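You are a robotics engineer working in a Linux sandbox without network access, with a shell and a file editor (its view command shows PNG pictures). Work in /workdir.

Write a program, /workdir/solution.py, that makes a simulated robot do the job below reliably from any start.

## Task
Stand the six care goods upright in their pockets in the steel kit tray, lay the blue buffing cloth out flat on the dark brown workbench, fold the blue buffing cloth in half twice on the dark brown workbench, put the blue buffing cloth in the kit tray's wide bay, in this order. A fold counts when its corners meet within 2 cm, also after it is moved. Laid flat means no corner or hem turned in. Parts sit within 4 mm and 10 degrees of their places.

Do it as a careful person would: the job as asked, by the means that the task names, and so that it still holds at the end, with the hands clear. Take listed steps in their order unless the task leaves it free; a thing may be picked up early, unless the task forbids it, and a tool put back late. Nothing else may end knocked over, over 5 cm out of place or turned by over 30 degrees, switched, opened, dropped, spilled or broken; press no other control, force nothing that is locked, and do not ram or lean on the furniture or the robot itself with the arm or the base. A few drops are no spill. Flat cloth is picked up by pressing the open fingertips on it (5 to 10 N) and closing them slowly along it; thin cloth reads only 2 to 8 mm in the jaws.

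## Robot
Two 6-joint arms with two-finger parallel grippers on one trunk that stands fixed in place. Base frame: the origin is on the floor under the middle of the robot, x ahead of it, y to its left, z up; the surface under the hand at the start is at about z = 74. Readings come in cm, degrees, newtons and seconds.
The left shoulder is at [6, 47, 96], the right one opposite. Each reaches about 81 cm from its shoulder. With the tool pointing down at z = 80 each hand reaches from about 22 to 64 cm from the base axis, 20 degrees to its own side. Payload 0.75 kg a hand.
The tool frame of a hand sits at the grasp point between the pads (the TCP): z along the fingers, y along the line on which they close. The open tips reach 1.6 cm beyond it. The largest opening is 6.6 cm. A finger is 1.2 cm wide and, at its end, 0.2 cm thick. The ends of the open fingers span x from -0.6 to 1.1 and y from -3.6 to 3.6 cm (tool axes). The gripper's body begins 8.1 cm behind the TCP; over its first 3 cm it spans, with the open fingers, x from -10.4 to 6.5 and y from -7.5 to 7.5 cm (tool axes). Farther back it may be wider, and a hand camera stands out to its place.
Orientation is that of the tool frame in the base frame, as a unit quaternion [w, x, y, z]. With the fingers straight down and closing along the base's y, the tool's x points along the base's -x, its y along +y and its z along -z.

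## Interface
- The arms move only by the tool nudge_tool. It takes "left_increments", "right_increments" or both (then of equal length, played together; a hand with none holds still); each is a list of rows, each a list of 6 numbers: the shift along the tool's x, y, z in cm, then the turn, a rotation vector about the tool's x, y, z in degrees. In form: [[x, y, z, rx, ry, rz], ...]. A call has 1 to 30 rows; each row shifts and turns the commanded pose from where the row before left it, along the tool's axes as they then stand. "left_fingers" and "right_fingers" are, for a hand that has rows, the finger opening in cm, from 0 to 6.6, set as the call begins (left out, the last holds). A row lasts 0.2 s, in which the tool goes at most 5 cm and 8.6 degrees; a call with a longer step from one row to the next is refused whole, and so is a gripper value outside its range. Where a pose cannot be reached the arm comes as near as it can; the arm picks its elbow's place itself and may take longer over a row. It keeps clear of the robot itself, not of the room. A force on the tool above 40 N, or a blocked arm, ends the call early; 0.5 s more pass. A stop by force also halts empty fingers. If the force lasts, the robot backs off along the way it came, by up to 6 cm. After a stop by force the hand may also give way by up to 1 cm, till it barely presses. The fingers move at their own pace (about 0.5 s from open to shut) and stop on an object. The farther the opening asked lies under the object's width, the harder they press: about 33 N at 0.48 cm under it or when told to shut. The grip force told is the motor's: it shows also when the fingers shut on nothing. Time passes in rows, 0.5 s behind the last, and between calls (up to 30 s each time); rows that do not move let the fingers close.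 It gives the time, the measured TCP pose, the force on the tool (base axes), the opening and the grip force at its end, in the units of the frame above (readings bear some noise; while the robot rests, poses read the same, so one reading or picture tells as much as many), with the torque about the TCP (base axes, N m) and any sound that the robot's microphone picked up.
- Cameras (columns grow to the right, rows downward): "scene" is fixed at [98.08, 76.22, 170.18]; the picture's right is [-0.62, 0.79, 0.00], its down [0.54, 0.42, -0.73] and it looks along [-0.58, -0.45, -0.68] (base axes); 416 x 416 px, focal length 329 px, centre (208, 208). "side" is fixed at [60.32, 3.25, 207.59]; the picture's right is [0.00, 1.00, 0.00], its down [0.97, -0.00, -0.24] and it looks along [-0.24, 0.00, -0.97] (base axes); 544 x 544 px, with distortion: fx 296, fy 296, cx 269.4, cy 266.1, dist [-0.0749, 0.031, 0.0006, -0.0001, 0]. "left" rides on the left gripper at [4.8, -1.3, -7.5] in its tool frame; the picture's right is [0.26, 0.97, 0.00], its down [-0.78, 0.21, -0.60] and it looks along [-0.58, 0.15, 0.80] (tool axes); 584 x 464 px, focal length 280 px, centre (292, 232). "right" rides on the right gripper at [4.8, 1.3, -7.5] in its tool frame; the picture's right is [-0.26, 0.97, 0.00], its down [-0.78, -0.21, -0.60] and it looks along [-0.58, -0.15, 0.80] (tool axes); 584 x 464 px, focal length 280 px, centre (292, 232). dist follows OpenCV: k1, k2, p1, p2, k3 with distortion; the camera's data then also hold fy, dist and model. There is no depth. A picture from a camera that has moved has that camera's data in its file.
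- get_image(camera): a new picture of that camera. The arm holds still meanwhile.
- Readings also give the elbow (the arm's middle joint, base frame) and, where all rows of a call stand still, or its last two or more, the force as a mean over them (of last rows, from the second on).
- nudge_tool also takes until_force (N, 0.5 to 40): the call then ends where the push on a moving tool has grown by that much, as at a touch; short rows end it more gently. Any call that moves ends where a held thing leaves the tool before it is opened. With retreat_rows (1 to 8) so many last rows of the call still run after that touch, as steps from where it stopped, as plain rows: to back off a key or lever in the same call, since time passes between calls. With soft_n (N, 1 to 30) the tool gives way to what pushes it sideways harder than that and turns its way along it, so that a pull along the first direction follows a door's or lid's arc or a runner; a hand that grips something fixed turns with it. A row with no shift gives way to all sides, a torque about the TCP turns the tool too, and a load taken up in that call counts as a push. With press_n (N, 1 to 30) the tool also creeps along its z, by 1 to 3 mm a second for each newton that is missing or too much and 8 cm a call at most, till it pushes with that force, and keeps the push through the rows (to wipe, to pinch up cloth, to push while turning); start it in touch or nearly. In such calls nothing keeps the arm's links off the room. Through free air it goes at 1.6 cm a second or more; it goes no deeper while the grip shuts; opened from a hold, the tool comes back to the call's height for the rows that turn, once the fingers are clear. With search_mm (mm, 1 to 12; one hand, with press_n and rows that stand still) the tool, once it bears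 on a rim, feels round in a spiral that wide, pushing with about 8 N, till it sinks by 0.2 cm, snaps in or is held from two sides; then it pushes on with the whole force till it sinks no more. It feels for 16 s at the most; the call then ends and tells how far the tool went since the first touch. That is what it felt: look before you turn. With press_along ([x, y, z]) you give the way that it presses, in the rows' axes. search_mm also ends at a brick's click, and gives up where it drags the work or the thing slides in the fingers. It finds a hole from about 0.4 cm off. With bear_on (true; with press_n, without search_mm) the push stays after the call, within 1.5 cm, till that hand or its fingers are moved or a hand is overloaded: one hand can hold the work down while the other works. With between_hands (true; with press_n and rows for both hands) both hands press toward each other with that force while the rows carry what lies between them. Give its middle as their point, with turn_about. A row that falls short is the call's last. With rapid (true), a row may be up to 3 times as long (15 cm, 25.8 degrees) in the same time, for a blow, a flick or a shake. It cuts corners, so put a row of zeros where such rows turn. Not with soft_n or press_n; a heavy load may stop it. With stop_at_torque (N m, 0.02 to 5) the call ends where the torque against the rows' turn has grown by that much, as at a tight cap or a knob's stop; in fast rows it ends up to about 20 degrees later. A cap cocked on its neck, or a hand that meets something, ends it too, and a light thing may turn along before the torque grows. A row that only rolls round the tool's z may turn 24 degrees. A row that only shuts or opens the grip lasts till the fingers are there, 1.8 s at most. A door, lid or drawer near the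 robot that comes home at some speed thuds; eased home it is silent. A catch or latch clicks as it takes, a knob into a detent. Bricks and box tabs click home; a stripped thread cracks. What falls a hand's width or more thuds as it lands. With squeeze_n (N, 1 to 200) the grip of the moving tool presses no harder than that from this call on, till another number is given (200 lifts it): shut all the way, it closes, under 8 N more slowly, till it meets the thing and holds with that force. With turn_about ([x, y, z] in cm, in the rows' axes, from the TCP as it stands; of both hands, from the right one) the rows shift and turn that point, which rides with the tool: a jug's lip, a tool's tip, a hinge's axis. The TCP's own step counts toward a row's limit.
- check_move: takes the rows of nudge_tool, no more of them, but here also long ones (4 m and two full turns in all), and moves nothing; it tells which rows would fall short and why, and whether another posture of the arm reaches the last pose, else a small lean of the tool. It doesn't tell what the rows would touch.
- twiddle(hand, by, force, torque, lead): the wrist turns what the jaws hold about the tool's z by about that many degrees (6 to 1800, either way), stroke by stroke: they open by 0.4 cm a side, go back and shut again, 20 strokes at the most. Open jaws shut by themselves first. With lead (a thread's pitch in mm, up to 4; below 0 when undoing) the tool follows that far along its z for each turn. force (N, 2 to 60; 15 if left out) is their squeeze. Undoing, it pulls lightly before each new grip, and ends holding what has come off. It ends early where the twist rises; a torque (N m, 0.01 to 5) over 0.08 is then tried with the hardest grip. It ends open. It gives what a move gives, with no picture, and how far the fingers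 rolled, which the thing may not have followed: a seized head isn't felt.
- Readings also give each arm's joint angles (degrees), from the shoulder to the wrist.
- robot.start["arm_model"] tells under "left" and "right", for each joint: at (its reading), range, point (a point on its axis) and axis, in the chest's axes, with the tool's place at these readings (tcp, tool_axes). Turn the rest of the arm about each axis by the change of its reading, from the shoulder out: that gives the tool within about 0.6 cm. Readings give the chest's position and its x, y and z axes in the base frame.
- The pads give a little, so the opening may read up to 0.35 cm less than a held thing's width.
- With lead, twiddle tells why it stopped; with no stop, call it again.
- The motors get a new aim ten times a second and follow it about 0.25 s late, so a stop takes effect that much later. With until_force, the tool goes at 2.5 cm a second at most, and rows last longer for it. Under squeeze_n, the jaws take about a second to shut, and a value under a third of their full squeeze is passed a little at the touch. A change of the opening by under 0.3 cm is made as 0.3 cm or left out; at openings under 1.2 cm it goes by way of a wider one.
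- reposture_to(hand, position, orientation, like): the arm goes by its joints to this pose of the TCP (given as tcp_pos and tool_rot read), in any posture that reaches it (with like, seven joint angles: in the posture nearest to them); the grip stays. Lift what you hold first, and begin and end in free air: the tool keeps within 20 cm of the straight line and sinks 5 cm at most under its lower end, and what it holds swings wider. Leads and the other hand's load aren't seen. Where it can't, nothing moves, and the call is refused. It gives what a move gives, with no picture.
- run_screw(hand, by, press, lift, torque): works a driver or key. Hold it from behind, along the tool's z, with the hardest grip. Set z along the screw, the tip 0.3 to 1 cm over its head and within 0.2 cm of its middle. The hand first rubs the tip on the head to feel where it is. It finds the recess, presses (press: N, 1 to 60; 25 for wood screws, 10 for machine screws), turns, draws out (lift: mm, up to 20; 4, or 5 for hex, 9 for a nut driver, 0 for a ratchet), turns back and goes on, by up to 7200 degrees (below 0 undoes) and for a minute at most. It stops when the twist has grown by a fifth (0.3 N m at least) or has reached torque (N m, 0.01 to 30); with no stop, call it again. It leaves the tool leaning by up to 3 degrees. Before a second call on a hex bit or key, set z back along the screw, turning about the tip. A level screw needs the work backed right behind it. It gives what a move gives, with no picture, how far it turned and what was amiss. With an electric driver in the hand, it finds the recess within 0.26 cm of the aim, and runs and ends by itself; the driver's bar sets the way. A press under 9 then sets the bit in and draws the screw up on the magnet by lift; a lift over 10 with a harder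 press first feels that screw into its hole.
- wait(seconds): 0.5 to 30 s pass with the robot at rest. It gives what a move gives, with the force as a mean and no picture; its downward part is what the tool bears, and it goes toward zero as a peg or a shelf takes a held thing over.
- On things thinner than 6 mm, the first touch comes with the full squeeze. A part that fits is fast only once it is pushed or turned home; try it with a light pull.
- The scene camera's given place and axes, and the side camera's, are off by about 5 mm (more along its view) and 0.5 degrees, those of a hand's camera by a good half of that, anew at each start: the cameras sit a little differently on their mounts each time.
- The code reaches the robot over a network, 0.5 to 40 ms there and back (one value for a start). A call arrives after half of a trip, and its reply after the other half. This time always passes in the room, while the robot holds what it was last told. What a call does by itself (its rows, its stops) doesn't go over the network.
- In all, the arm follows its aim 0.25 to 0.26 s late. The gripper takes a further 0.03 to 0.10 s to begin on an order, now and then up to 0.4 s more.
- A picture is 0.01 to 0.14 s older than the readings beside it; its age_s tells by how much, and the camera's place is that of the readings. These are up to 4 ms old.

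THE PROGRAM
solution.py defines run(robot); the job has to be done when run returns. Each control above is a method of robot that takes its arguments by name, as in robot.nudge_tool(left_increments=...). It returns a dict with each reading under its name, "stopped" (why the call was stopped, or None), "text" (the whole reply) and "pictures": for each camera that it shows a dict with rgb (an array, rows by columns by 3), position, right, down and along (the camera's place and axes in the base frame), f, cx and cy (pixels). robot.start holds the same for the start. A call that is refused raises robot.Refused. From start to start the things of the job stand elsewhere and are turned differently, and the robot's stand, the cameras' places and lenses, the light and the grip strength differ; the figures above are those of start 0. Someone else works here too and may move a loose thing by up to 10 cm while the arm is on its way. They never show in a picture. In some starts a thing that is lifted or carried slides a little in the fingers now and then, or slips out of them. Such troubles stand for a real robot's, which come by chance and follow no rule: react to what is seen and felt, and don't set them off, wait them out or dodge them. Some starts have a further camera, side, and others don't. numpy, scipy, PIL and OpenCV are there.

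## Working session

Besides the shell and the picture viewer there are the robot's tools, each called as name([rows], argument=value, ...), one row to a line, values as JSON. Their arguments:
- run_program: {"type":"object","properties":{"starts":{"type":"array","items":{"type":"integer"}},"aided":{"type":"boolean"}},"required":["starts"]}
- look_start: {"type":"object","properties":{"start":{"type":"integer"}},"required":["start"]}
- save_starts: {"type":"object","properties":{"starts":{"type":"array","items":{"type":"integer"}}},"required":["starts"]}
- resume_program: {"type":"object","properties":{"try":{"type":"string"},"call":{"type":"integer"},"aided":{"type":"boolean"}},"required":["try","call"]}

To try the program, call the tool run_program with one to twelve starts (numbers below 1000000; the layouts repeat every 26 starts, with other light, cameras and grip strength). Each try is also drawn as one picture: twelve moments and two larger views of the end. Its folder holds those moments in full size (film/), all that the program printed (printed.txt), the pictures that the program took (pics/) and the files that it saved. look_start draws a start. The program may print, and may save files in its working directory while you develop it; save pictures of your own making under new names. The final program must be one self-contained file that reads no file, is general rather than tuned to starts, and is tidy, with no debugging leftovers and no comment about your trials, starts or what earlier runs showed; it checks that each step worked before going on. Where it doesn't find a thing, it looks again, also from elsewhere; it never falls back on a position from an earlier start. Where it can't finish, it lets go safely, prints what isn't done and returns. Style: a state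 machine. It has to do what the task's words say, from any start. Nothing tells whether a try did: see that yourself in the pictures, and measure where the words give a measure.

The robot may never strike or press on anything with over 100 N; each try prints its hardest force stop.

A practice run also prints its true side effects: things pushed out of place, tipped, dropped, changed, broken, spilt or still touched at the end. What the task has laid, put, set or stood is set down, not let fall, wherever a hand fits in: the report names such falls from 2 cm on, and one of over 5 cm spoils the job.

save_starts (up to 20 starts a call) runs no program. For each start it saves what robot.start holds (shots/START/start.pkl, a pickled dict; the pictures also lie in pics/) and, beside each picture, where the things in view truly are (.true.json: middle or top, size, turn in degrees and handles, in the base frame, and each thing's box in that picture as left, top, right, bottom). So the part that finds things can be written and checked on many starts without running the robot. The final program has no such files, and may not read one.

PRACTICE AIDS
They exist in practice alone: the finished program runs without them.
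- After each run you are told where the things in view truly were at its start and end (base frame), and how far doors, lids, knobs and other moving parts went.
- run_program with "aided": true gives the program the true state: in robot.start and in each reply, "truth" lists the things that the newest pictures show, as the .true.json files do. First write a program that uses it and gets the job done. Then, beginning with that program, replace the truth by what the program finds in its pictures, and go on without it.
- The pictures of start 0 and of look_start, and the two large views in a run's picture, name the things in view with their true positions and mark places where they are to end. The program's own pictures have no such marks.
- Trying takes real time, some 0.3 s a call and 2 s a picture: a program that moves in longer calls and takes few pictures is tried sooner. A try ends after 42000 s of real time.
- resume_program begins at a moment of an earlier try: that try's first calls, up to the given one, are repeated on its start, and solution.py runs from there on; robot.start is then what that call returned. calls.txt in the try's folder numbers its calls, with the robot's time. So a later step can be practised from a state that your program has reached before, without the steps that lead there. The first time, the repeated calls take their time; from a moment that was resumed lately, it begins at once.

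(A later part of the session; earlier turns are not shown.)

run_program(starts=[341,343,346,350,353,356,357,359,361,347], aided=true)

```text
start 341: the program ran to its end; ended at 2662 s after 1494 calls; force stops 0; side effects: none; picture: runs/219_start341/film.png
truly, at the start (base frame, cm): steel kit tray middle [41.6, 50.3, 75.4], turned 177.0 degrees; polish bottle middle [72.2, 30.2, 78.4], turned -132.0 degrees; wax jar middle [66.9, 23.3, 76.0], turned -173.0 degrees; buffing bar middle [62.7, 61.3, 77.1], turned 64.0 degrees; buffing bar middle [54.7, 25.8, 77.1], turned 13.0 degrees; scouring block middle [67.2, 43.8, 76.3], turned -131.0 degrees; hand brush middle [61.5, 32.6, 76.5], turned -6.0 degrees; blue buffing cloth middle [41.3, 8.2, 76.2], its own corners [[43.1, 2.5, 74.2], [51.8, 2.3, 74.1], [44.2, 1.3, 76.5], [34.8, 19.5, 75.3]], 21% lying open; dark brown workbench top [60.0, -10.5, 74.0], turned -90.0 degrees; kit tray's wide bay top [38.1, 50.5, 74.4], turned 177.0 degrees
truly, at the end (base frame, cm): steel kit tray middle [41.6, 50.3, 75.4], turned 177.0 degrees; polish bottle middle [72.2, 30.2, 78.4], turned -132.0 degrees; wax jar middle [66.9, 23.3, 76.0], turned -173.0 degrees; buffing bar middle [62.7, 61.3, 77.1], turned 64.0 degrees; buffing bar middle [54.7, 25.8, 77.1], turned 13.0 degrees; scouring block middle [67.2, 43.8, 76.3], turned -131.0 degrees; hand brush middle [61.5, 32.6, 76.5], turned -6.0 degrees; blue buffing cloth middle [39.8, -18.2, 74.4], its own corners [[32.6, -8.9, 74.3], [32.1, -9.6, 74.2], [33.3, -8.5, 74.8], [33.7, -9.3, 75.5]], 27% lying open; dark brown workbench top [60.0, -10.5, 74.0], turned -90.0 degrees; kit tray's wide bay top [38.1, 50.5, 74.4], turned 177.0 degrees
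truly, parts that move: spray bottle trigger turns from 0 (shut) to 20 (open) degrees: -0 at the start, -0 to -0 on the way, -0 at the end
The four corners lie within 2.5 cm.
The four corners lie within 4.3 cm.
The four corners lie within inf cm.
The four corners lie within 2.7 cm.

start 343: the program ran to its end; ended at 2306 s after 1316 calls; force stops 0; side effects: none; picture: runs/219_start343/film.png
truly, at the start (base frame, cm): steel kit tray middle [43.8, 53.0, 75.4], turned -93.0 degrees; polish bottle middle [76.5, 36.4, 78.4], turned -153.0 degrees; wax jar middle [58.7, 26.1, 76.0], turned -94.0 degrees; buffing bar middle [69.9, 54.2, 77.1], turned -132.0 degrees; buffing bar middle [62.5, 51.4, 77.1], turned -34.0 degrees; scouring block middle [77.9, 61.0, 76.3], turned 30.0 degrees; hand brush middle [67.5, 22.7, 76.5], turned 42.0 degrees; blue buffing cloth middle [46.8, 13.0, 76.6], its own corners [[50.1, 6.7, 74.2], [58.0, 9.0, 74.1], [51.5, 8.3, 76.3], [35.4, 19.1, 74.1]], 19% lying open; dark brown workbench top [65.0, -10.5, 74.0], turned -90.0 degrees; kit tray's wide bay top [43.6, 49.5, 74.4], turned -93.0 degrees
truly, at the end (base frame, cm): steel kit tray middle [43.8, 53.0, 75.4], turned -93.0 degrees; polish bottle middle [76.5, 36.4, 78.4], turned -153.0 degrees; wax jar middle [58.7, 26.1, 76.0], turned -94.0 degrees; buffing bar middle [69.9, 54.2, 77.1], turned -132.0 degrees; buffing bar middle [62.5, 51.4, 77.1], turned -34.0 degrees; scouring block middle [77.9, 61.0, 76.3], turned 30.0 degrees; hand brush middle [67.5, 22.7, 76.5], turned 42.0 degrees; blue buffing cloth middle [47.3, -12.5, 74.6], its own corners [[46.0, -10.1, 74.2], [48.2, -36.1, 74.1], [27.7, -3.3, 74.7], [49.7, 8.2, 75.7]], 71%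 lying open; dark brown workbench top [65.0, -10.5, 74.0], turned -90.0 degrees; kit tray's wide bay top [43.6, 49.5, 74.4], turned -93.0 degrees
truly, parts that move: spray bottle trigger turns from 0 (shut) to 20 (open) degrees: -0 at the start, -0 to -0 on the way, -0 at the end
The four corners lie within 2.2 cm.

start 346: the program ran to its end; ended at 2163 s after 1214 calls; force stops 0; side effects: none; picture: runs/219_start346/film.png
truly, at the start (base frame, cm): steel kit tray middle [37.6, 47.5, 75.4], turned -89.0 degrees; polish bottle middle [54.3, 23.2, 78.4], turned 166.0 degrees; wax jar middle [55.6, 37.6, 76.0], turned 89.0 degrees; buffing bar middle [53.6, 65.1, 77.1], turned 12.0 degrees; buffing bar middle [55.9, 50.7, 77.1], turned -41.0 degrees; scouring block middle [70.3, 45.2, 76.3], turned 179.0 degrees; hand brush middle [70.1, 21.1, 76.5], turned -117.0 degrees; blue buffing cloth middle [37.8, 14.9, 76.3], its own corners [[40.1, 8.5, 74.2], [49.2, 8.1, 74.1], [39.8, 8.2, 77.2], [29.9, 25.4, 74.1]], 20% lying open; dark brown workbench top [60.0, -10.5, 74.0], turned -90.0 degrees; kit tray's wide bay top [37.6, 44.0, 74.4], turned -89.0 degrees
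truly, at the end (base frame, cm): steel kit tray middle [37.6, 47.5, 75.4], turned -89.0 degrees; polish bottle middle [54.3, 23.2, 78.4], turned 166.0 degrees; wax jar middle [55.6, 37.6, 76.0], turned 89.0 degrees; buffing bar middle [53.6, 65.1, 77.1], turned 12.0 degrees; buffing bar middle [55.9, 50.7, 77.1], turned -41.0 degrees; scouring block middle [70.3, 45.2, 76.3], turned 179.0 degrees; hand brush middle [70.1, 21.1, 76.5], turned -117.0 degrees; blue buffing cloth middle [48.4, -6.5, 74.4], its own corners [[55.4, -30.8, 74.6], [36.3, -12.0, 75.8], [54.3, 17.5, 74.5], [36.7, -2.4, 74.1]], 54% lying open; dark brown workbench top [60.0, -10.5, 74.0], turned -90.0 degrees; kit tray's wide bay top [37.6, 44.0, 74.4], turned -89.0 degrees
The four corners lie within 1.5 cm.
The four corners lie within 1.5 cm.

start 350: the program ran to its end; ended at 2350 s after 1273 calls; force stops 0; side effects: none; picture: runs/219_start350/film.png
truly, at the start (base frame, cm): steel kit tray middle [42.7, 53.8, 75.4], turned 178.0 degrees; polish bottle middle [65.7, 52.1, 78.4], turned 144.0 degrees; wax jar middle [55.4, 26.3, 76.0], turned -40.0 degrees; buffing bar middle [60.6, 62.2, 77.1], turned 110.0 degrees; buffing bar middle [72.5, 29.5, 77.1], turned 23.0 degrees; scouring block middle [58.8, 15.4, 76.3], turned -26.0 degrees; hand brush middle [75.3, 36.9, 76.5], turned -147.0 degrees; blue buffing cloth middle [40.2, 12.0, 76.5], its own corners [[42.5, 6.4, 74.1], [52.0, 7.4, 74.1], [44.3, 7.2, 77.4], [29.4, 20.2, 74.1]], 19% lying open; dark brown workbench top [60.0, -10.5, 74.0], turned -90.0 degrees; kit tray's wide bay top [39.2, 53.9, 74.4], turned 178.0 degrees
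truly, at the end (base frame, cm): steel kit tray middle [42.7, 53.8, 75.4], turned 178.0 degrees; polish bottle middle [65.7, 52.1, 78.4], turned 144.0 degrees; wax jar middle [55.4, 26.3, 76.0], turned -40.0 degrees; buffing bar middle [60.6, 62.2, 77.1], turned 110.0 degrees; buffing bar middle [72.5, 29.5, 77.1], turned 23.0 degrees; scouring block middle [58.8, 15.4, 76.3], turned -26.0 degrees; hand brush middle [75.3, 36.9, 76.5], turned -147.0 degrees; blue buffing cloth middle [39.8, -15.8, 74.2], its own corners [[26.1, 0.9, 74.1], [54.3, 2.6, 74.1], [49.0, -34.9, 74.1], [26.9, -33.7, 74.1]], 91% lying open; dark brown workbench top [60.0, -10.5, 74.0], turned -90.0 degrees; kit tray's wide bay top [39.2, 53.9, 74.4], turned 178.0 degrees
The four corners lie within 1.6 cm.
The four corners lie within 1.2 cm.
The four corners lie within 1.4 cm.
The four corners lie within 1.4 cm.

start 353: the program ran to its end; ended at 2720 s after 1478 calls; force stops 0; side effects: none; picture: runs/219_start353/film.png
truly, at the start (base frame, cm): steel kit tray middle [37.5, 45.6, 75.4], turned -100.0 degrees; polish bottle middle [56.2, 37.0, 78.4], turned -89.0 degrees; wax jar middle [56.9, 50.9, 76.0], turned -13.0 degrees; buffing bar middle [52.2, 65.0, 77.1], turned 89.0 degrees; buffing bar middle [70.7, 49.6, 77.1], turned -101.0 degrees; scouring block middle [66.9, 33.3, 76.3], turned -114.0 degrees; hand brush middle [69.6, 19.5, 76.5], turned 134.0 degrees; blue buffing cloth middle [42.7, 9.0, 76.2], its own corners [[48.1, 5.5, 74.1], [55.9, 10.2, 74.1], [49.6, 7.3, 74.2], [28.5, 9.1, 74.1]], 23% lying open; dark brown workbench top [60.0, -10.5, 74.0], turned -90.0 degrees; kit tray's wide bay top [36.9, 42.2, 74.4], turned -100.0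 degrees
truly, at the end (base frame, cm): steel kit tray middle [37.5, 45.6, 75.4], turned -100.0 degrees; polish bottle middle [56.2, 37.0, 78.4], turned -89.0 degrees; wax jar middle [56.9, 50.9, 76.0], turned -13.0 degrees; buffing bar middle [52.2, 65.0, 77.1], turned 89.0 degrees; buffing bar middle [70.7, 49.6, 77.1], turned -101.0 degrees; scouring block middle [66.9, 33.3, 76.3], turned -114.0 degrees; hand brush middle [69.6, 19.5, 76.5], turned 134.0 degrees; blue buffing cloth middle [49.0, -2.8, 74.3], its own corners [[53.4, -27.9, 74.1], [30.7, -10.7, 74.1], [54.5, 17.3, 74.5], [45.0, 5.2, 74.1]], 63% lying open; dark brown workbench top [60.0, -10.5, 74.0], turned -90.0 degrees; kit tray's wide bay top [36.9, 42.2, 74.4], turned -100.0 degrees

start 356: the program ran to its end; ended at 2262 s after 1301 calls; force stops 0; side effects: none; picture: runs/219_start356/film.png
truly, at the start (base frame, cm): steel kit tray middle [40.3, 40.8, 75.4], turned -86.0 degrees; polish bottle middle [59.4, 44.7, 78.4], turned -26.0 degrees; wax jar middle [68.7, 23.3, 76.0], turned -82.0 degrees; buffing bar middle [68.2, 62.6, 77.1], turned 155.0 degrees; buffing bar middle [65.2, 57.6, 77.1], turned -5.0 degrees; scouring block middle [72.7, 46.2, 76.3], turned -35.0 degrees; hand brush middle [61.1, 25.0, 76.5], turned 36.0 degrees; blue buffing cloth middle [38.7, 10.0, 76.5], its own corners [[40.6, 3.9, 74.1], [50.3, 5.0, 74.1], [42.8, 3.8, 78.4], [26.4, 16.6, 74.2]], 18% lying open; dark brown workbench top [60.0, -10.5, 74.0], turned -90.0 degrees; kit tray's wide bay top [40.5, 37.3, 74.4], turned -86.0 degrees
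truly, at the end (base frame, cm): steel kit tray middle [40.3, 40.8, 75.4], turned -86.0 degrees; polish bottle middle [59.4, 44.7, 78.4], turned -26.0 degrees; wax jar middle [68.7, 23.3, 76.0], turned -82.0 degrees; buffing bar middle [68.2, 62.6, 77.1], turned 155.0 degrees; buffing bar middle [65.2, 57.6, 77.1], turned -5.0 degrees; scouring block middle [72.7, 46.2, 76.3], turned -35.0 degrees; hand brush middle [61.1, 25.0, 76.5], turned 36.0 degrees; blue buffing cloth middle [34.6, -22.9, 74.4], its own corners [[38.4, -2.7, 74.1], [40.5, -3.9, 74.1], [42.7, -42.2, 74.2], [39.7, -40.2, 74.1]], 50% lying open; dark brown workbench top [60.0, -10.5, 74.0], turned -90.0 degrees; kit tray's wide bay top [40.5, 37.3, 74.4], turned -86.0 degrees
truly, parts that move: spray bottle trigger turns from 0 (shut) to 20 (open) degrees: -0 at the start, -0 to -0 on the way, -0 at the end
The four corners lie within 1.8 cm.
The four corners lie within 2.1 cm.
The four corners lie within 2.4 cm.
The four corners lie within inf cm.

start 357: the program ran to its end; ended at 1964 s after 1267 calls; force stops 0; side effects: none; picture: runs/219_start357/film.png
truly, at the start (base frame, cm): steel kit tray middle [40.2, 51.8, 75.4], turned -93.0 degrees; polish bottle middle [73.3, 45.3, 78.4], turned -44.0 degrees; wax jar middle [72.1, 26.5, 76.0], turned -77.0 degrees; buffing bar middle [66.7, 35.7, 77.1], turned 160.0 degrees; buffing bar middle [64.7, 47.3, 77.1], turned -65.0 degrees; scouring block middle [51.5, 22.5, 76.3], turned 120.0 degrees; hand brush middle [60.3, 36.0, 76.5], turned 122.0 degrees; blue buffing cloth middle [42.1, 9.2, 76.1], its own corners [[46.5, 6.1, 74.1], [54.8, 12.2, 74.1], [49.7, 6.5, 76.9], [30.6, 6.1, 74.2]], 19% lying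 open; dark brown workbench top [60.0, -10.5, 74.0], turned -90.0 degrees; kit tray's wide bay top [40.0, 48.3, 74.4], turned -93.0 degrees
truly, at the end (base frame, cm): steel kit tray middle [40.2, 51.8, 75.4], turned -93.0 degrees; polish bottle middle [73.3, 45.3, 78.4], turned -44.0 degrees; wax jar middle [72.1, 26.5, 76.0], turned -77.0 degrees; buffing bar middle [66.7, 35.7, 77.1], turned 160.0 degrees; buffing bar middle [64.7, 47.3, 77.1], turned -65.0 degrees; scouring block middle [51.5, 22.5, 76.3], turned 120.0 degrees; hand brush middle [60.3, 36.0, 76.5], turned 122.0 degrees; blue buffing cloth middle [37.4, -22.4, 74.9], its own corners [[39.1, -30.7, 74.9], [45.2, -31.4, 74.6], [39.8, -14.9, 74.2], [35.8, -5.9, 74.1]], 35% lying open; dark brown workbench top [60.0, -10.5, 74.0], turned -90.0 degrees; kit tray's wide bay top [40.0, 48.3, 74.4], turned -93.0 degrees

start 359: the program ran to its end; ended at 2470 s after 1382 calls; force stops 1, the hardest at 41 N; side effects: none; picture: runs/219_start359/film.png
truly, at the start (base frame, cm): steel kit tray middle [37.5, 46.2, 75.4], turned -92.0 degrees; polish bottle middle [61.9, 47.4, 78.4], turned 8.0 degrees; wax jar middle [65.0, 13.9, 76.0], turned 50.0 degrees; buffing bar middle [65.7, 57.1, 77.1], turned -88.0 degrees; buffing bar middle [61.3, 34.4, 77.1], turned -149.0 degrees; scouring block middle [72.9, 28.0, 76.3], turned -80.0 degrees; hand brush middle [68.5, 50.0, 76.5], turned 94.0 degrees; blue buffing cloth middle [40.8, 15.6, 76.4], its own corners [[42.1, 9.4, 74.2], [51.6, 9.8, 74.1], [44.1, 9.0, 76.1], [31.8, 23.6, 74.1]], 18% lying open; dark brown workbench top [60.0, -10.5, 74.0], turned -90.0 degrees; kit tray's wide bay top [37.4, 42.7, 74.4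], turned -92.0 degrees
truly, at the end (base frame, cm): steel kit tray middle [37.5, 46.2, 75.4], turned -92.0 degrees; polish bottle middle [61.9, 47.4, 78.4], turned 8.0 degrees; wax jar middle [65.0, 13.9, 76.0], turned 50.0 degrees; buffing bar middle [65.7, 57.1, 77.1], turned -88.0 degrees; buffing bar middle [61.3, 34.4, 77.1], turned -149.0 degrees; scouring block middle [72.9, 28.0, 76.3], turned -80.0 degrees; hand brush middle [68.5, 50.0, 76.5], turned 94.0 degrees; blue buffing cloth middle [35.4, -12.5, 74.4], its own corners [[40.9, -2.3, 74.1], [41.1, -2.1, 74.2], [40.9, -2.0, 74.6], [40.0, -2.9, 75.7]], 26% lying open; dark brown workbench top [60.0, -10.5, 74.0], turned -90.0 degrees; kit tray's wide bay top [37.4, 42.7, 74.4], turned -92.0 degrees
The four corners lie within 1.8 cm.
The four corners lie within 1.4 cm.
The four corners lie within 2.1 cm.

start 361: the program ran to its end; ended at 2474 s after 1415 calls; force stops 0; side effects: none; picture: runs/219_start361/film.png
truly, at the start (base frame, cm): steel kit tray middle [39.5, 43.4, 75.4], turned -89.0 degrees; polish bottle middle [71.1, 54.0, 78.4], turned -175.0 degrees; wax jar middle [57.4, 20.2, 76.0], turned -75.0 degrees; buffing bar middle [71.6, 41.8, 77.1], turned -151.0 degrees; buffing bar middle [65.7, 39.9, 77.1], turned -127.0 degrees; scouring block middle [61.3, 50.2, 76.3], turned -79.0 degrees; hand brush middle [59.0, 33.4, 76.5], turned 108.0 degrees; blue buffing cloth middle [38.1, 10.7, 77.1], its own corners [[39.3, 5.4, 74.1], [46.6, 3.0, 74.9], [41.3, 6.6, 77.6], [33.1, 19.4, 74.1]], 17% lying open; dark brown workbench top [60.0, -10.5, 74.0], turned -90.0 degrees; kit tray's wide bay top [39.5, 39.9, 74.4], turned -89.0 degrees
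truly, at the end (base frame, cm): steel kit tray middle [39.5, 43.4, 75.4], turned -89.0 degrees; polish bottle middle [71.1, 54.0, 78.4], turned -175.0 degrees; wax jar middle [57.4, 20.2, 76.0], turned -75.0 degrees; buffing bar middle [71.6, 41.8, 77.1], turned -151.0 degrees; buffing bar middle [65.7, 39.9, 77.1], turned -127.0 degrees; scouring block middle [61.3, 50.2, 76.3], turned -79.0 degrees; hand brush middle [59.0, 33.4, 76.5], turned 108.0 degrees; blue buffing cloth middle [40.4, -9.1, 74.2], its own corners [[25.4, -28.4, 74.1], [54.3, -28.7, 74.4], [55.2, 9.9, 74.9], [26.8, 10.3, 75.5]], 97% lying open; dark brown workbench top [60.0, -10.5, 74.0], turned -90.0 degrees; kit tray's wide bay top [39.5, 39.9, 74.4], turned -89.0 degrees
The four corners lie within 3.8 cm.

start 347: the program ran to its end; ended at 2460 s after 1421 calls; force stops 0; side effects: none; picture: runs/219_start347/film.png
truly, at the start (base frame, cm): steel kit tray middle [37.7, 30.6, 75.4], turned -90.0 degrees; polish bottle middle [58.1, 51.8, 78.4], turned -51.0 degrees; wax jar middle [66.2, 19.2, 76.0], turned 170.0 degrees; buffing bar middle [59.6, 37.8, 77.1], turned -96.0 degrees; buffing bar middle [75.8, 47.4, 77.1], turned 123.0 degrees; scouring block middle [58.9, 43.6, 76.3], turned 135.0 degrees; hand brush middle [54.4, 17.9, 76.5], turned -58.0 degrees; blue buffing cloth middle [44.3, -0.5, 76.3], its own corners [[46.8, -5.8, 74.1], [55.5, -4.8, 74.1], [48.4, -5.8, 78.7], [31.8, 4.2, 74.1]], 21% lying open; dark brown workbench top [60.0, -20.5, 74.0], turned -90.0 degrees; kit tray's wide bay top [37.6, 27.1, 74.4], turned -90.0 degrees
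truly, at the end (base frame, cm): steel kit tray middle [37.8, 31.0, 75.4], turned -90.0 degrees; polish bottle middle [28.2, 40.5, 78.8], turned -48.0 degrees; wax jar middle [33.6, 40.6, 76.4], turned 121.0 degrees; buffing bar middle [39.1, 38.7, 77.5], turned -90.0 degrees; buffing bar middle [39.1, 42.6, 77.5], turned -90.0 degrees; scouring block middle [43.2, 40.5, 76.7], turned 90.0 degrees; hand brush middle [47.4, 40.7, 76.9], turned -90.0 degrees; blue buffing cloth middle [39.6, -27.8, 74.4], its own corners [[33.9, -47.8, 74.8], [33.3, -47.1, 75.0], [33.4, -7.6, 74.6], [32.2, -8.9, 75.1]], 49% lying open; dark brown workbench top [60.0, -20.5, 74.0], turned -90.0 degrees; kit tray's wide bay top [37.8, 27.5, 74.4], turned -90.0 degrees
The four corners lie within 1.6 cm.
The four corners lie within 11.0 cm.
```

```bash
cd /workdir; ls stop.flag; cat tl.py f1.py gr.py | head -80; python3 tl.py 219 | cut -c1-900
```

```text
# tl.py RUN: compact timeline
import sys,glob,re
for d in sorted(glob.glob('runs/%s*'%sys.argv[1])):
    out=[]
    for l in open(d+'/out.txt',errors='ignore'):
        m=re.match(r'\[(\d+) (\d+)s\] +(.*)',l)
        if not m: continue
        n,t=m[1],m[3]
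        if t.startswith('TRUE decide open'): w=t.split(); out.append('(%s)'%w[3][1:] if w[3]<'1' else '(1)')
        elif t.startswith('plan '): out.append('%s@%s'%(t.split()[-1],n))
        elif t.startswith('PULL'): out.append('pull@'+n)
        elif t.startswith('KEPT chart_bench'): out.append('CLOTH@'+n)
        elif t.startswith('PLAN'): out.append(t.split()[1]+t.split()[2][0].upper())
        elif t.startswith('corner'): out.append(t.split()[-1][:3])
        elif t.startswith('TRUE groomed'): out.append('[flat %s]'%t.split()[3])
        elif t.startswith('FOLD1'): out.append('\n   F1@'+n+' way'+t.split()[-3])
        elif t.startswith('LAYERS'): out.append('%s %s%s/%s'%(t.split()[1],t.split(']')[1].split()[0],'F'*('FLAP' in t),t.split('max')[-1].split()[0] if 'max' in t else ''))
        elif t.startswith('shut'): out.append('shut'+t.split()[1])
        elif t.startswith(('RAKE','SLIDE')): out.append(t.split()[0]+'@'+n+(' '+t.split()[-1][:4])*(t[0]=='S'))
        elif t.startswith('NEAT'): out.append(t)
        elif t.startswith(('TRUE free','TRUE FINAL')): out.append('[true %s]'%t.split()[-1])
        elif t.startswith('STOW'): out.append('STOW@'+n)
        elif t.startswith('DRAG'): out.append('DRAG@'+n)
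        elif t.startswith('BAY'): out.append(re.sub(' +',' ',t))
        elif t.startswith(('TROUBLE','STOPPED','REFUSED')): out.append('{%s:%s}'%(n,t[8:70]))
        elif t.startswith(('END','real','TIME')): out.append(t[:50])
        if t.startswith('TRUE decide open') and 0.45<float(t.split()[3])<0.6 and 'F1' in ''.join(out[-2:]): out.append('g'+'/'.join(t.split('gaps')[1].strip(' [').split()[:2]))
    print('==',d[5:],' '.join(out))
import sys,glob,re,numpy as np
for d in sorted(sum((glob.glob('runs/%s_*'%r) for r in sys.argv[1:]),[])):
    flat=None; miss={}; f1=None; cen=[]
    for l in open(d+'/out.txt',errors='ignore'):
        if 'STATE groom' in l: miss={}
        m=re.search(r'CORNER (\w+) .*missing (\S+) \| c(\d) in (\S+) z (\S+)',l)
        if m: miss.setdefault(int(m[3]),[]).append('%.1f/%s'%(float(m[2]),m[5]))
        if 'FOLD1' in l: f1=l.split()[0][1:]+' w'+l.split()[-3]; cen=[]
        if 'TROUBLE' in l: f1=None
        m=re.search(r'TRUE decide open (\S+) top (\S+) (\[\[.*\]\])',l)
        if m:
            c=np.array(eval(m[3]))
            if f1:
                face='+' if np.cross(flat[1]-flat[0],flat[3]-flat[0])[2]>0 else '-'; L=(0,1) if c[0,1]>c[2,1] else (2,3); R=(2,3) if L==(0,1) else (0,1)
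                print(d[5:].replace('_start','.'),f1,face,'z',flat[:,2],'c1',miss.get(1,[''])[-1],'c3',miss.get(3,[''])[-1],'-> L%d %.1f R %.1f'%(L[1],np.linalg.norm(c[L[0]]-c[L[1]]),np.linalg.norm(c[R[0]]-c[R[1]])),'z',c[:,2],'top',m[2])
            f1=None; flat=c
import sys,glob,re,numpy as np,os
for d in sorted(sum((glob.glob('runs/%s_*'%r) for r in sys.argv[1:]),[])):
    miss={}; out=[]; wipe=None; last=''
    for l in open(d+'/out.txt',errors='ignore'):
        if 'STATE groom' in l: miss={}
        if 'STATE wipe' in l: wipe=last
        m=re.search(r'share (\S+) even (\S+) (\S+)',l)
        if m:
            last='%s/%.1f'%(m[1][1:],min(float(m[2]),float(m[3])))
            if wipe: out.append('WIPE %s>%s'%(wipe,last)); wipe=None
        m=re.search(r'CORNER (\w+) .*missing (\S+) \| c(\d) in (\S+) z (\S+)',l)
        if m: miss.setdefault(int(m[3]),[]).append('%s%.1f(%s,%s)'%(m[1][:2]*(m[1]!='seen'),float(m[2]),m[4],m[5]))
        if 'TRUE groomed' in l: out+=['%s c%d %s'%(l.split()[0][1:],k,'>'.join(v)) for k,v in miss.items() if len(v)>1 or os.environ.get('ALL')]
    if out: print(d[-3:],'; '.join(out))
== 219_start341 CLOTH@40 (.21) pull@67 (.4) ends@94 (.52) hem@137 (.87) again@183 (1) [flat 0.99] (.99) 
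   F1@256 way-1 (.51) g1.1/2.2 before 1.3/2.2 before 0.1/1.1 shut0.25 laid 2.6/2.2 patted 2.5/2.4 (.26) pull@332 (.34) ends@354 (.45) hem@388 (.6) hem@432 (.87) again@478 (.85) again@517 (.95) {589:groom the cloth does not lie as it was seen} (.95) [flat 0.95] (.95) over@654 (.82) again@685 (.97) [flat 0.97] (.97) over@770 {780:turn_over the cloth does not lie as it was seen} (.9) (.94) [flat 0.94] (.94) 
   F1@875 way1 (.49) g1.2/1.7 before 1.5F/1.2 before 1.5F/1.2 before 1.6F/1.2 before 1.3/0.9 before 1.0/1.7 shut0.25 laid 1.8/3.0 patted 1.6/2.5 patted 1.6/2.0 patted 1.8/2.0 (.26) pull@1006 (.48) hem@1030 {1042:spread the right hand does not get hold of the cloth} (.48) hem@1050 (.97) [flat 0.98] (.98) 
   F1@1135 way1 (.5) g1./1.1 before 0.4/1.0 before 0.4/1.0 before 0.4/1.1 shut0.25 laid 4.3F/9.2 patted 6.5F/9.8 patted 5.7F/9.3 patted 5.1F/9.5 (.27) pull@1242 (.35) ends@1262 (.6) hem@1306 (.98) [flat 0.97] (.97) 
   F1@1385 way1 (.51) g0.8/2.4 before 0.6/0.8 before 0.4/2.4 shut0.19 laid 2.0F/3.3 patted 1.8F/2.3 patted 1.7F/2.1 patted 1.7/2.1 (.27) TIME END 0 ['stand the brush in its pocket', 'stand the real 4704.092673540115 began Mon Jan  4 05:45:42 2
== 219_start343 CLOTH@41 (.19) pull@63 (.48) ends@84 (.54) hem@123 (.74) hem@159 (.98) [flat 0.98] (.98) over@251 (.81) again@289 {312:nudge_tool stopped in row 3 (right hand): the held thing left } {313:spread the right hand does not get hold of the cloth} (.77) hem@326 (.97) {402:groom the cloth does not lie as it was seen} (.98) [flat 0.99] (.99) over@455 (.97) [flat 0.99] (.99) 
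   F1@531 way1 (.5) g0.4/1. before 0.3/0.4 before 0.6/1.0 shut0.25 laid 0.8F/11.5 patted 0.4F/12.3 patted 2.2/2.9 (.27) pull@626 (.53) hem@649 (.42) pull@685 (.35) ends@707 (.49) hem@746 {759:spread the right hand does not get hold of the cloth} (.49) hem@767 (.53) ends@808 (.41) hem@848 (.97) [flat 0.97] (.97) 
   F1@933 way-1 (.5) g1.2/1.7 hem@975 (.61) pull@1015 (.44) ends@1037 (.53) hem@1075 (.87) again@1118 (.94) again@1168 (.98) [flat 0.98] (.98) over@1254 {1276:nudge_tool stopped in row 1 (left hand): the held thing left t} {1278:turn_over stopped in row 1 (left hand): the held thing left th} (.71) TIME END 0 ['stand the brush in its pocket', 'stand the real 4485.309170484543 began Mon Jan  4 05:45:19 2
== 219_start346 CLOTH@41 (.2) pull@66 (.38) ends@88 (.78) again@124 (.74) hem@176 (1) [flat 1.0] (1) 
   F1@251 way-1 (.52) g0.8/2.9 hem@284 (.45) hem@323 (.5) hem@365 (.91) (.87) over@433 {440:nudge_tool stopped in row 3 (left hand): the held thing left t} (.8) again@472 (.98) [flat 0.98] (.98) 
   F1@551 way1 (.51) g0.7/2.3 hem@591 (1) [flat 0.99] (.99) 
   F1@669 way1 (.5) g0.9/2.2 before 0.9/2.2 before 0.4/0.9 shut0.31 laid 1.5/2.3 patted 0.9/2.3 (.27) STOW@764 shut0.43 [true 3.0] BAY beyond [-0.24 -1.03] laid 0.6/3.0 patted 0.9/2.9 (.26) pull@814 (.28) ends@834 (.43) hem@868 (.7) hem@909 (.78) over@949 {970:nudge_tool stopped in row 1 (left hand): the held thing left t} {972:turn_over stopped in row 1 (left hand): the held thing left th} (.47) ends@988 (.52) pull@1021 (.33) ends@1044 (.47) pull@1078 (.39) ends@1099 (.48) pull@1131 (.3) ends@1155 (.54) TIME END 0 ['stand the brush in its pocket', 'stand the real 4438.792943239212 began Mon Jan  4 05:45:43 2
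== 219_start347 jarL jarL blockL brushL barL bottleL barL barL CLOTH@255 (.21) pull@274 (.29) {294:cramped [ 43.68 -23.64  74.  ]} pull@294 (.35) ends@320 (.52) hem@358 (.79) over@399 (.64) hem@434 (.87) (.86) over@506 (.75) hem@540 (.91) (.91) over@616 (.8) again@649 (.98) [flat 0.99] (.99) 
   F1@725 way-1 (.5) g0.7/1. before 0.3/0.7 before 0.2/1.0 shut0.22 laid 1.5/1.5 patted 1.5/1.6 (.26) STOW@813 {821:nudge_tool stopped in row 1 (left hand): the held thing left t} shut0.38 [true 8.4] BAY beyond [-0.07 -1.57] laid 2.2/8.4 patted 1.6F/9.1 patted 4.9/8.3 (.23) pull@876 (.27) ends@901 {919:nudge_tool stopped in row 26 (left hand): the held thing left } {921:spread stopped in row 26 (left hand): the held thing left the } (.29) ends@938 {955:nudge_tool stopped in row 17 (right hand): the held thing left} {957:spread stopped in row 17 (right hand): the held thing left the} (.46) hem@973 (.44) pull@1014 (.39) hem@1036 (.96) [flat 0.97] (.97) over@1120 (.83) again@1155 {1163:spread the cloth does not lie as it was seen} (.74) hem@1177 (.96) [flat 0.96] (.96) 
   F1@1259 way1 (.49) g1.6/1.6 hem@1292 (.97) [flat 0.97] (.97) 
   F1@1370 way1 (.49) g0.9/1.8 TIME END 0 [] {'laying': 23, ('wiping', 8): 1, ('wiping real 4582.914746284485 began Mon Jan  4 05:45:43 2
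== 219_start350 CLOTH@41 (.19) pull@65 (.38) hem@84 (.74) hem@121 (.98) [flat 0.99] (.99) over@202 (.83) again@233 (.98) [flat 0.99] (.99) 
   F1@307 way-1 (.51) g0.7/0.8 before 0.3/0.7 before 0.3/0.8 shut0.22 laid 1.7F/1.8 patted 1.6/1.4 (.26) STOW@391 shut0.32 {415:stow the fingers, at 0.32 cm, do not hold all the layers} (.26) STOW@424 shut0.41 [true 1.0] BAY beyond [-0.62 -0.97] laid 1.4/1.0 patted 1.2/0.9 (.27) pull@474 {482:nudge_tool row 1 steps farther than a row can; nothing moved} {487:nudge_tool row 1 steps farther than a row can; nothing moved} (.41) ends@505 (.56) hem@544 {568:spread the right hand does not get hold of the cloth} (.56) hem@581 (.62) {619:cramped [39.82 -8.42 74.  ]} ends@619 (.55) hem@654 (.79) again@693 (.99) [flat 0.99] (.99) 
   F1@778 way-1 (.51) g0.4/1. before 0.6/0.4 before 0.4/1.0 shut0.27 laid 1.5F/2.4 patted 1.3/1.2 (.26) STOW@864 shut0.41 [true 9.2] BAY beyond [-0.65 -1.56] laid 1.4F/9.2 patted 1.3/9.2 (.24) pull@913 {915:pull the left hand does not reach the cloth} (.24) pull@921 (.54) ends@943 (.56) hem@984 (.87) (.87) over@1050 (.87) again@1079 (.98) [flat 0.99] (.99) over@1168 (.81) again@1199 (.89) (.91) TIME END 0 ['stand the brush in its pocket', 'stand the real 4498.035774469376 began Mon Jan  4 05:45:20 2
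== 219_start353 {23:calibrate_left the tray is not where it was seen} {40:calibrate_left the tray is not where it was seen} {66:calibrate_left the tray is not where it was seen} {83:calibrate_left the tray is not where it was seen} {100:calibrate_left the tray is not where it was seen} {126:calibrate_left the tray is not where it was seen} {143:calibrate_left the tray is not where it was seen} {160:calibrate_left the tray is not where it was seen} {186:calibrate_left the tray is not where it was seen} {203:calibrate_left the tray is not where it was seen} {220:calibrate_left the tray is not where it was seen} {246:calibrate_left the tray is not where it was seen} {263:calibrate_left the tray is not where it was seen} {280:calibrate_left the tray is not where it was seen} CLOTH@327 (.23) pull@352 (.44) ends@374 (.58) hem@414 (.56) ends@458 (.57) hem@499 (.69) {544:cramped [36.5  6.8 74. ]
== 219_start356 CLOTH@39 (.18) pull@60 (.38) ends@83 (.81) again@120 (.93) [flat 0.95] (.95) 
   F1@213 way-1 (.5) g0.5/0.6 before 0.3/0.5 before 0.7/0.6 shut0.24 laid 2.2/1.9 patted 1.8/1.5 (.26) STOW@302 shut0.40 [true 1.9] BAY beyond [-1.14 -1.33] laid 2.8F/1.9 patted 2.1/1.2 (.26) pull@346 {351:nudge_tool row 1 steps farther than a row can; nothing moved} {358:nudge_tool row 1 steps farther than a row can; nothing moved} (.17) {376:cramped [41.12 -5.99 74.  ]} pull@376 (.36) ends@397 (.53) hem@436 (.96) [flat 0.95] (.95) 
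   F1@511 way1 (.5) g0.6/1.8 before 0.5/1.8 before 0.5/0.6 shut0.24 laid 2.5F/2.0 patted 2.4/2.0 (.26) pull@591 (.52) ends@613 (.51) hem@650 (.75) hem@684 (.97) [flat 0.97] (.97) 
   F1@763 way1 (.51) g0.5/0.9 before 1.4F/0.9 before 1.4F/0.8 before 1.0/1.2 {832:fold_again the cloth does not lie as it was seen} (.5) before 0.9/1.2 before 0.3/0.5 shut0.24 laid 1.7F/1.6 patted 1.3F/1.5 patted 1.0F/1.3 patted 1.2F/1.4 (.26) pull@908 (.37) hem@930 (.35) pull@982 (.45) hem@1004 (.63) hem@1046 (.86) over@1091 (.74) hem@1125 (.89) (.92) [flat 0.93] (.93) 
   F1@1256 way-1 (.5) g2.4/3.6 TIME END 0 ['stand the brush in its pocket', 'stand the real 4563.373265504837 began Mon Jan  4 05:45:20 2
== 219_start357 CLOTH@41 (.19) pull@64 (.3) ends@85 (.45) pull@120 (.38) ends@144 (.45) hem@185 {210:spread the cloth has left the fingers} (.41) hem@224 {249:spread the left hand does not get hold of the cloth} (.4) ends@262 (.6) hem@301 {323:spread the left hand does not get hold of the cloth} (.59) hem@336 {362:spread the left hand does not get hold of the cloth} (.58) hem@375 {399:spread the left hand does not get hold of the cloth} (.58) hem@410 {435:spread the left hand does not get hold of the cloth} (.56) hem@446 {469:spread the left hand does not get hold of the cloth} (.55) hem@479 {504:spread the left hand does not get hold of the cloth} (.55) hem@515 {541:spread the left hand does not get hold of the cloth} (.54) pull@552 (.44) hem@575 {602:spread the left hand does not get hold of the cloth} (.42) ends@613 {637:spread the left hand does not get hold of the cloth} (.41) ends@
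== 219_start359 CLOTH@42 (.18) pull@67 (.35) ends@91 (.4) hem@127 (.39) pull@164 (.31) ends@183 (.53) hem@222 (.88) again@257 (.96) [flat 0.97] (.97) over@335 (.81) again@367 (.97) [flat 0.97] (.97) 
   F1@445 way-1 (.5) g0.5/0.9 hem@475 (.94) [flat 0.95] (.95) over@562 (.82) again@595 (.94) [flat 0.98] (.98) 
   F1@694 way1 (.47) g0.5/3.1 hem@733 (.97) [flat 0.98] (.98) 
   F1@809 way1 (.5) g0.9/1.1 before 1.2/1.1 before 0.4/0.9 shut0.18 {888:fold_again the fingers, at 0.18 cm, do not hold all the layers} (.5) before 1.3/1.1 before 0.2/0.7 shut0.28 laid 2.4F/1.7 patted 1.8/1.5 (.26) STOW@943 shut0.43 [true 1.7] BAY beyond [ 0.38 -0.1 ] laid 2.0/1.7 patted 1.4/1.6 (.26) pull@991 (.59) ends@1015 (.54) hem@1053 (.92) (.89) over@1115 (.85) again@1150 {1166:nudge_tool stopped in row 3 (left hand): the held thing left t} (1) {1205:nudge_tool stopped in row 12 (right hand): the force on the to} {1206:groom stopped in row 12 (right hand): the force on the tool pa} (.99) [flat 0.98] (.98) 
   F1@1257 way-1 (.5) g0.4/1.1 before 0.1/0.4 before 0.3/0.1 before 0.2/1.1 shut0.24 laid 1.7/2.4 patted 1.4/2.7 patted 1.0/2.0 patted 1.1/2.0 (.26) TIME END 0 ['stand the brush in its pocket', 'stand the real 4580.350187540054 began Mon Jan  4 05:45:40 2
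== 219_start361 CLOTH@42 (.17) pull@64 (.42) ends@87 (.4) hem@124 (.7) hem@159 (.94) [flat 0.95] (.95) over@244 (.81) again@277 (.98) [flat 0.98] (.98) over@360 (.81) again@391 (.97) [flat 0.97] (.97) over@487 (.78) again@521 (.98) [flat 0.98] (.98) over@598 (.81) again@628 (.99) [flat 0.99] (.99) over@716 (.86) again@751 (.97) [flat 0.97] (.97) pull@836 (.45) ends@856 (.55) hem@892 (.72) hem@935 (.79) over@972 (.8) again@1005 (.92) (.93) again@1067 (.97) [flat 0.99] (.99) 
   F1@1151 way1 (.52) g0.9/1.3 before 0.4/1.3 before 0.2/0.9 shut0.23 laid 2.5/2.9 patted 2.3/2.5 patted 2.3/2.2 patted 2.1/2.3 (.27) pull@1258 (.49) ends@1280 (.58) hem@1317 (.97) [flat 0.97] (.97) TIME END 0 ['stand the brush in its pocket', 'stand the real 4534.700711011887 began Mon Jan  4 05:45:16 2ls: cannot access 'stop.flag': No such file or directory
```

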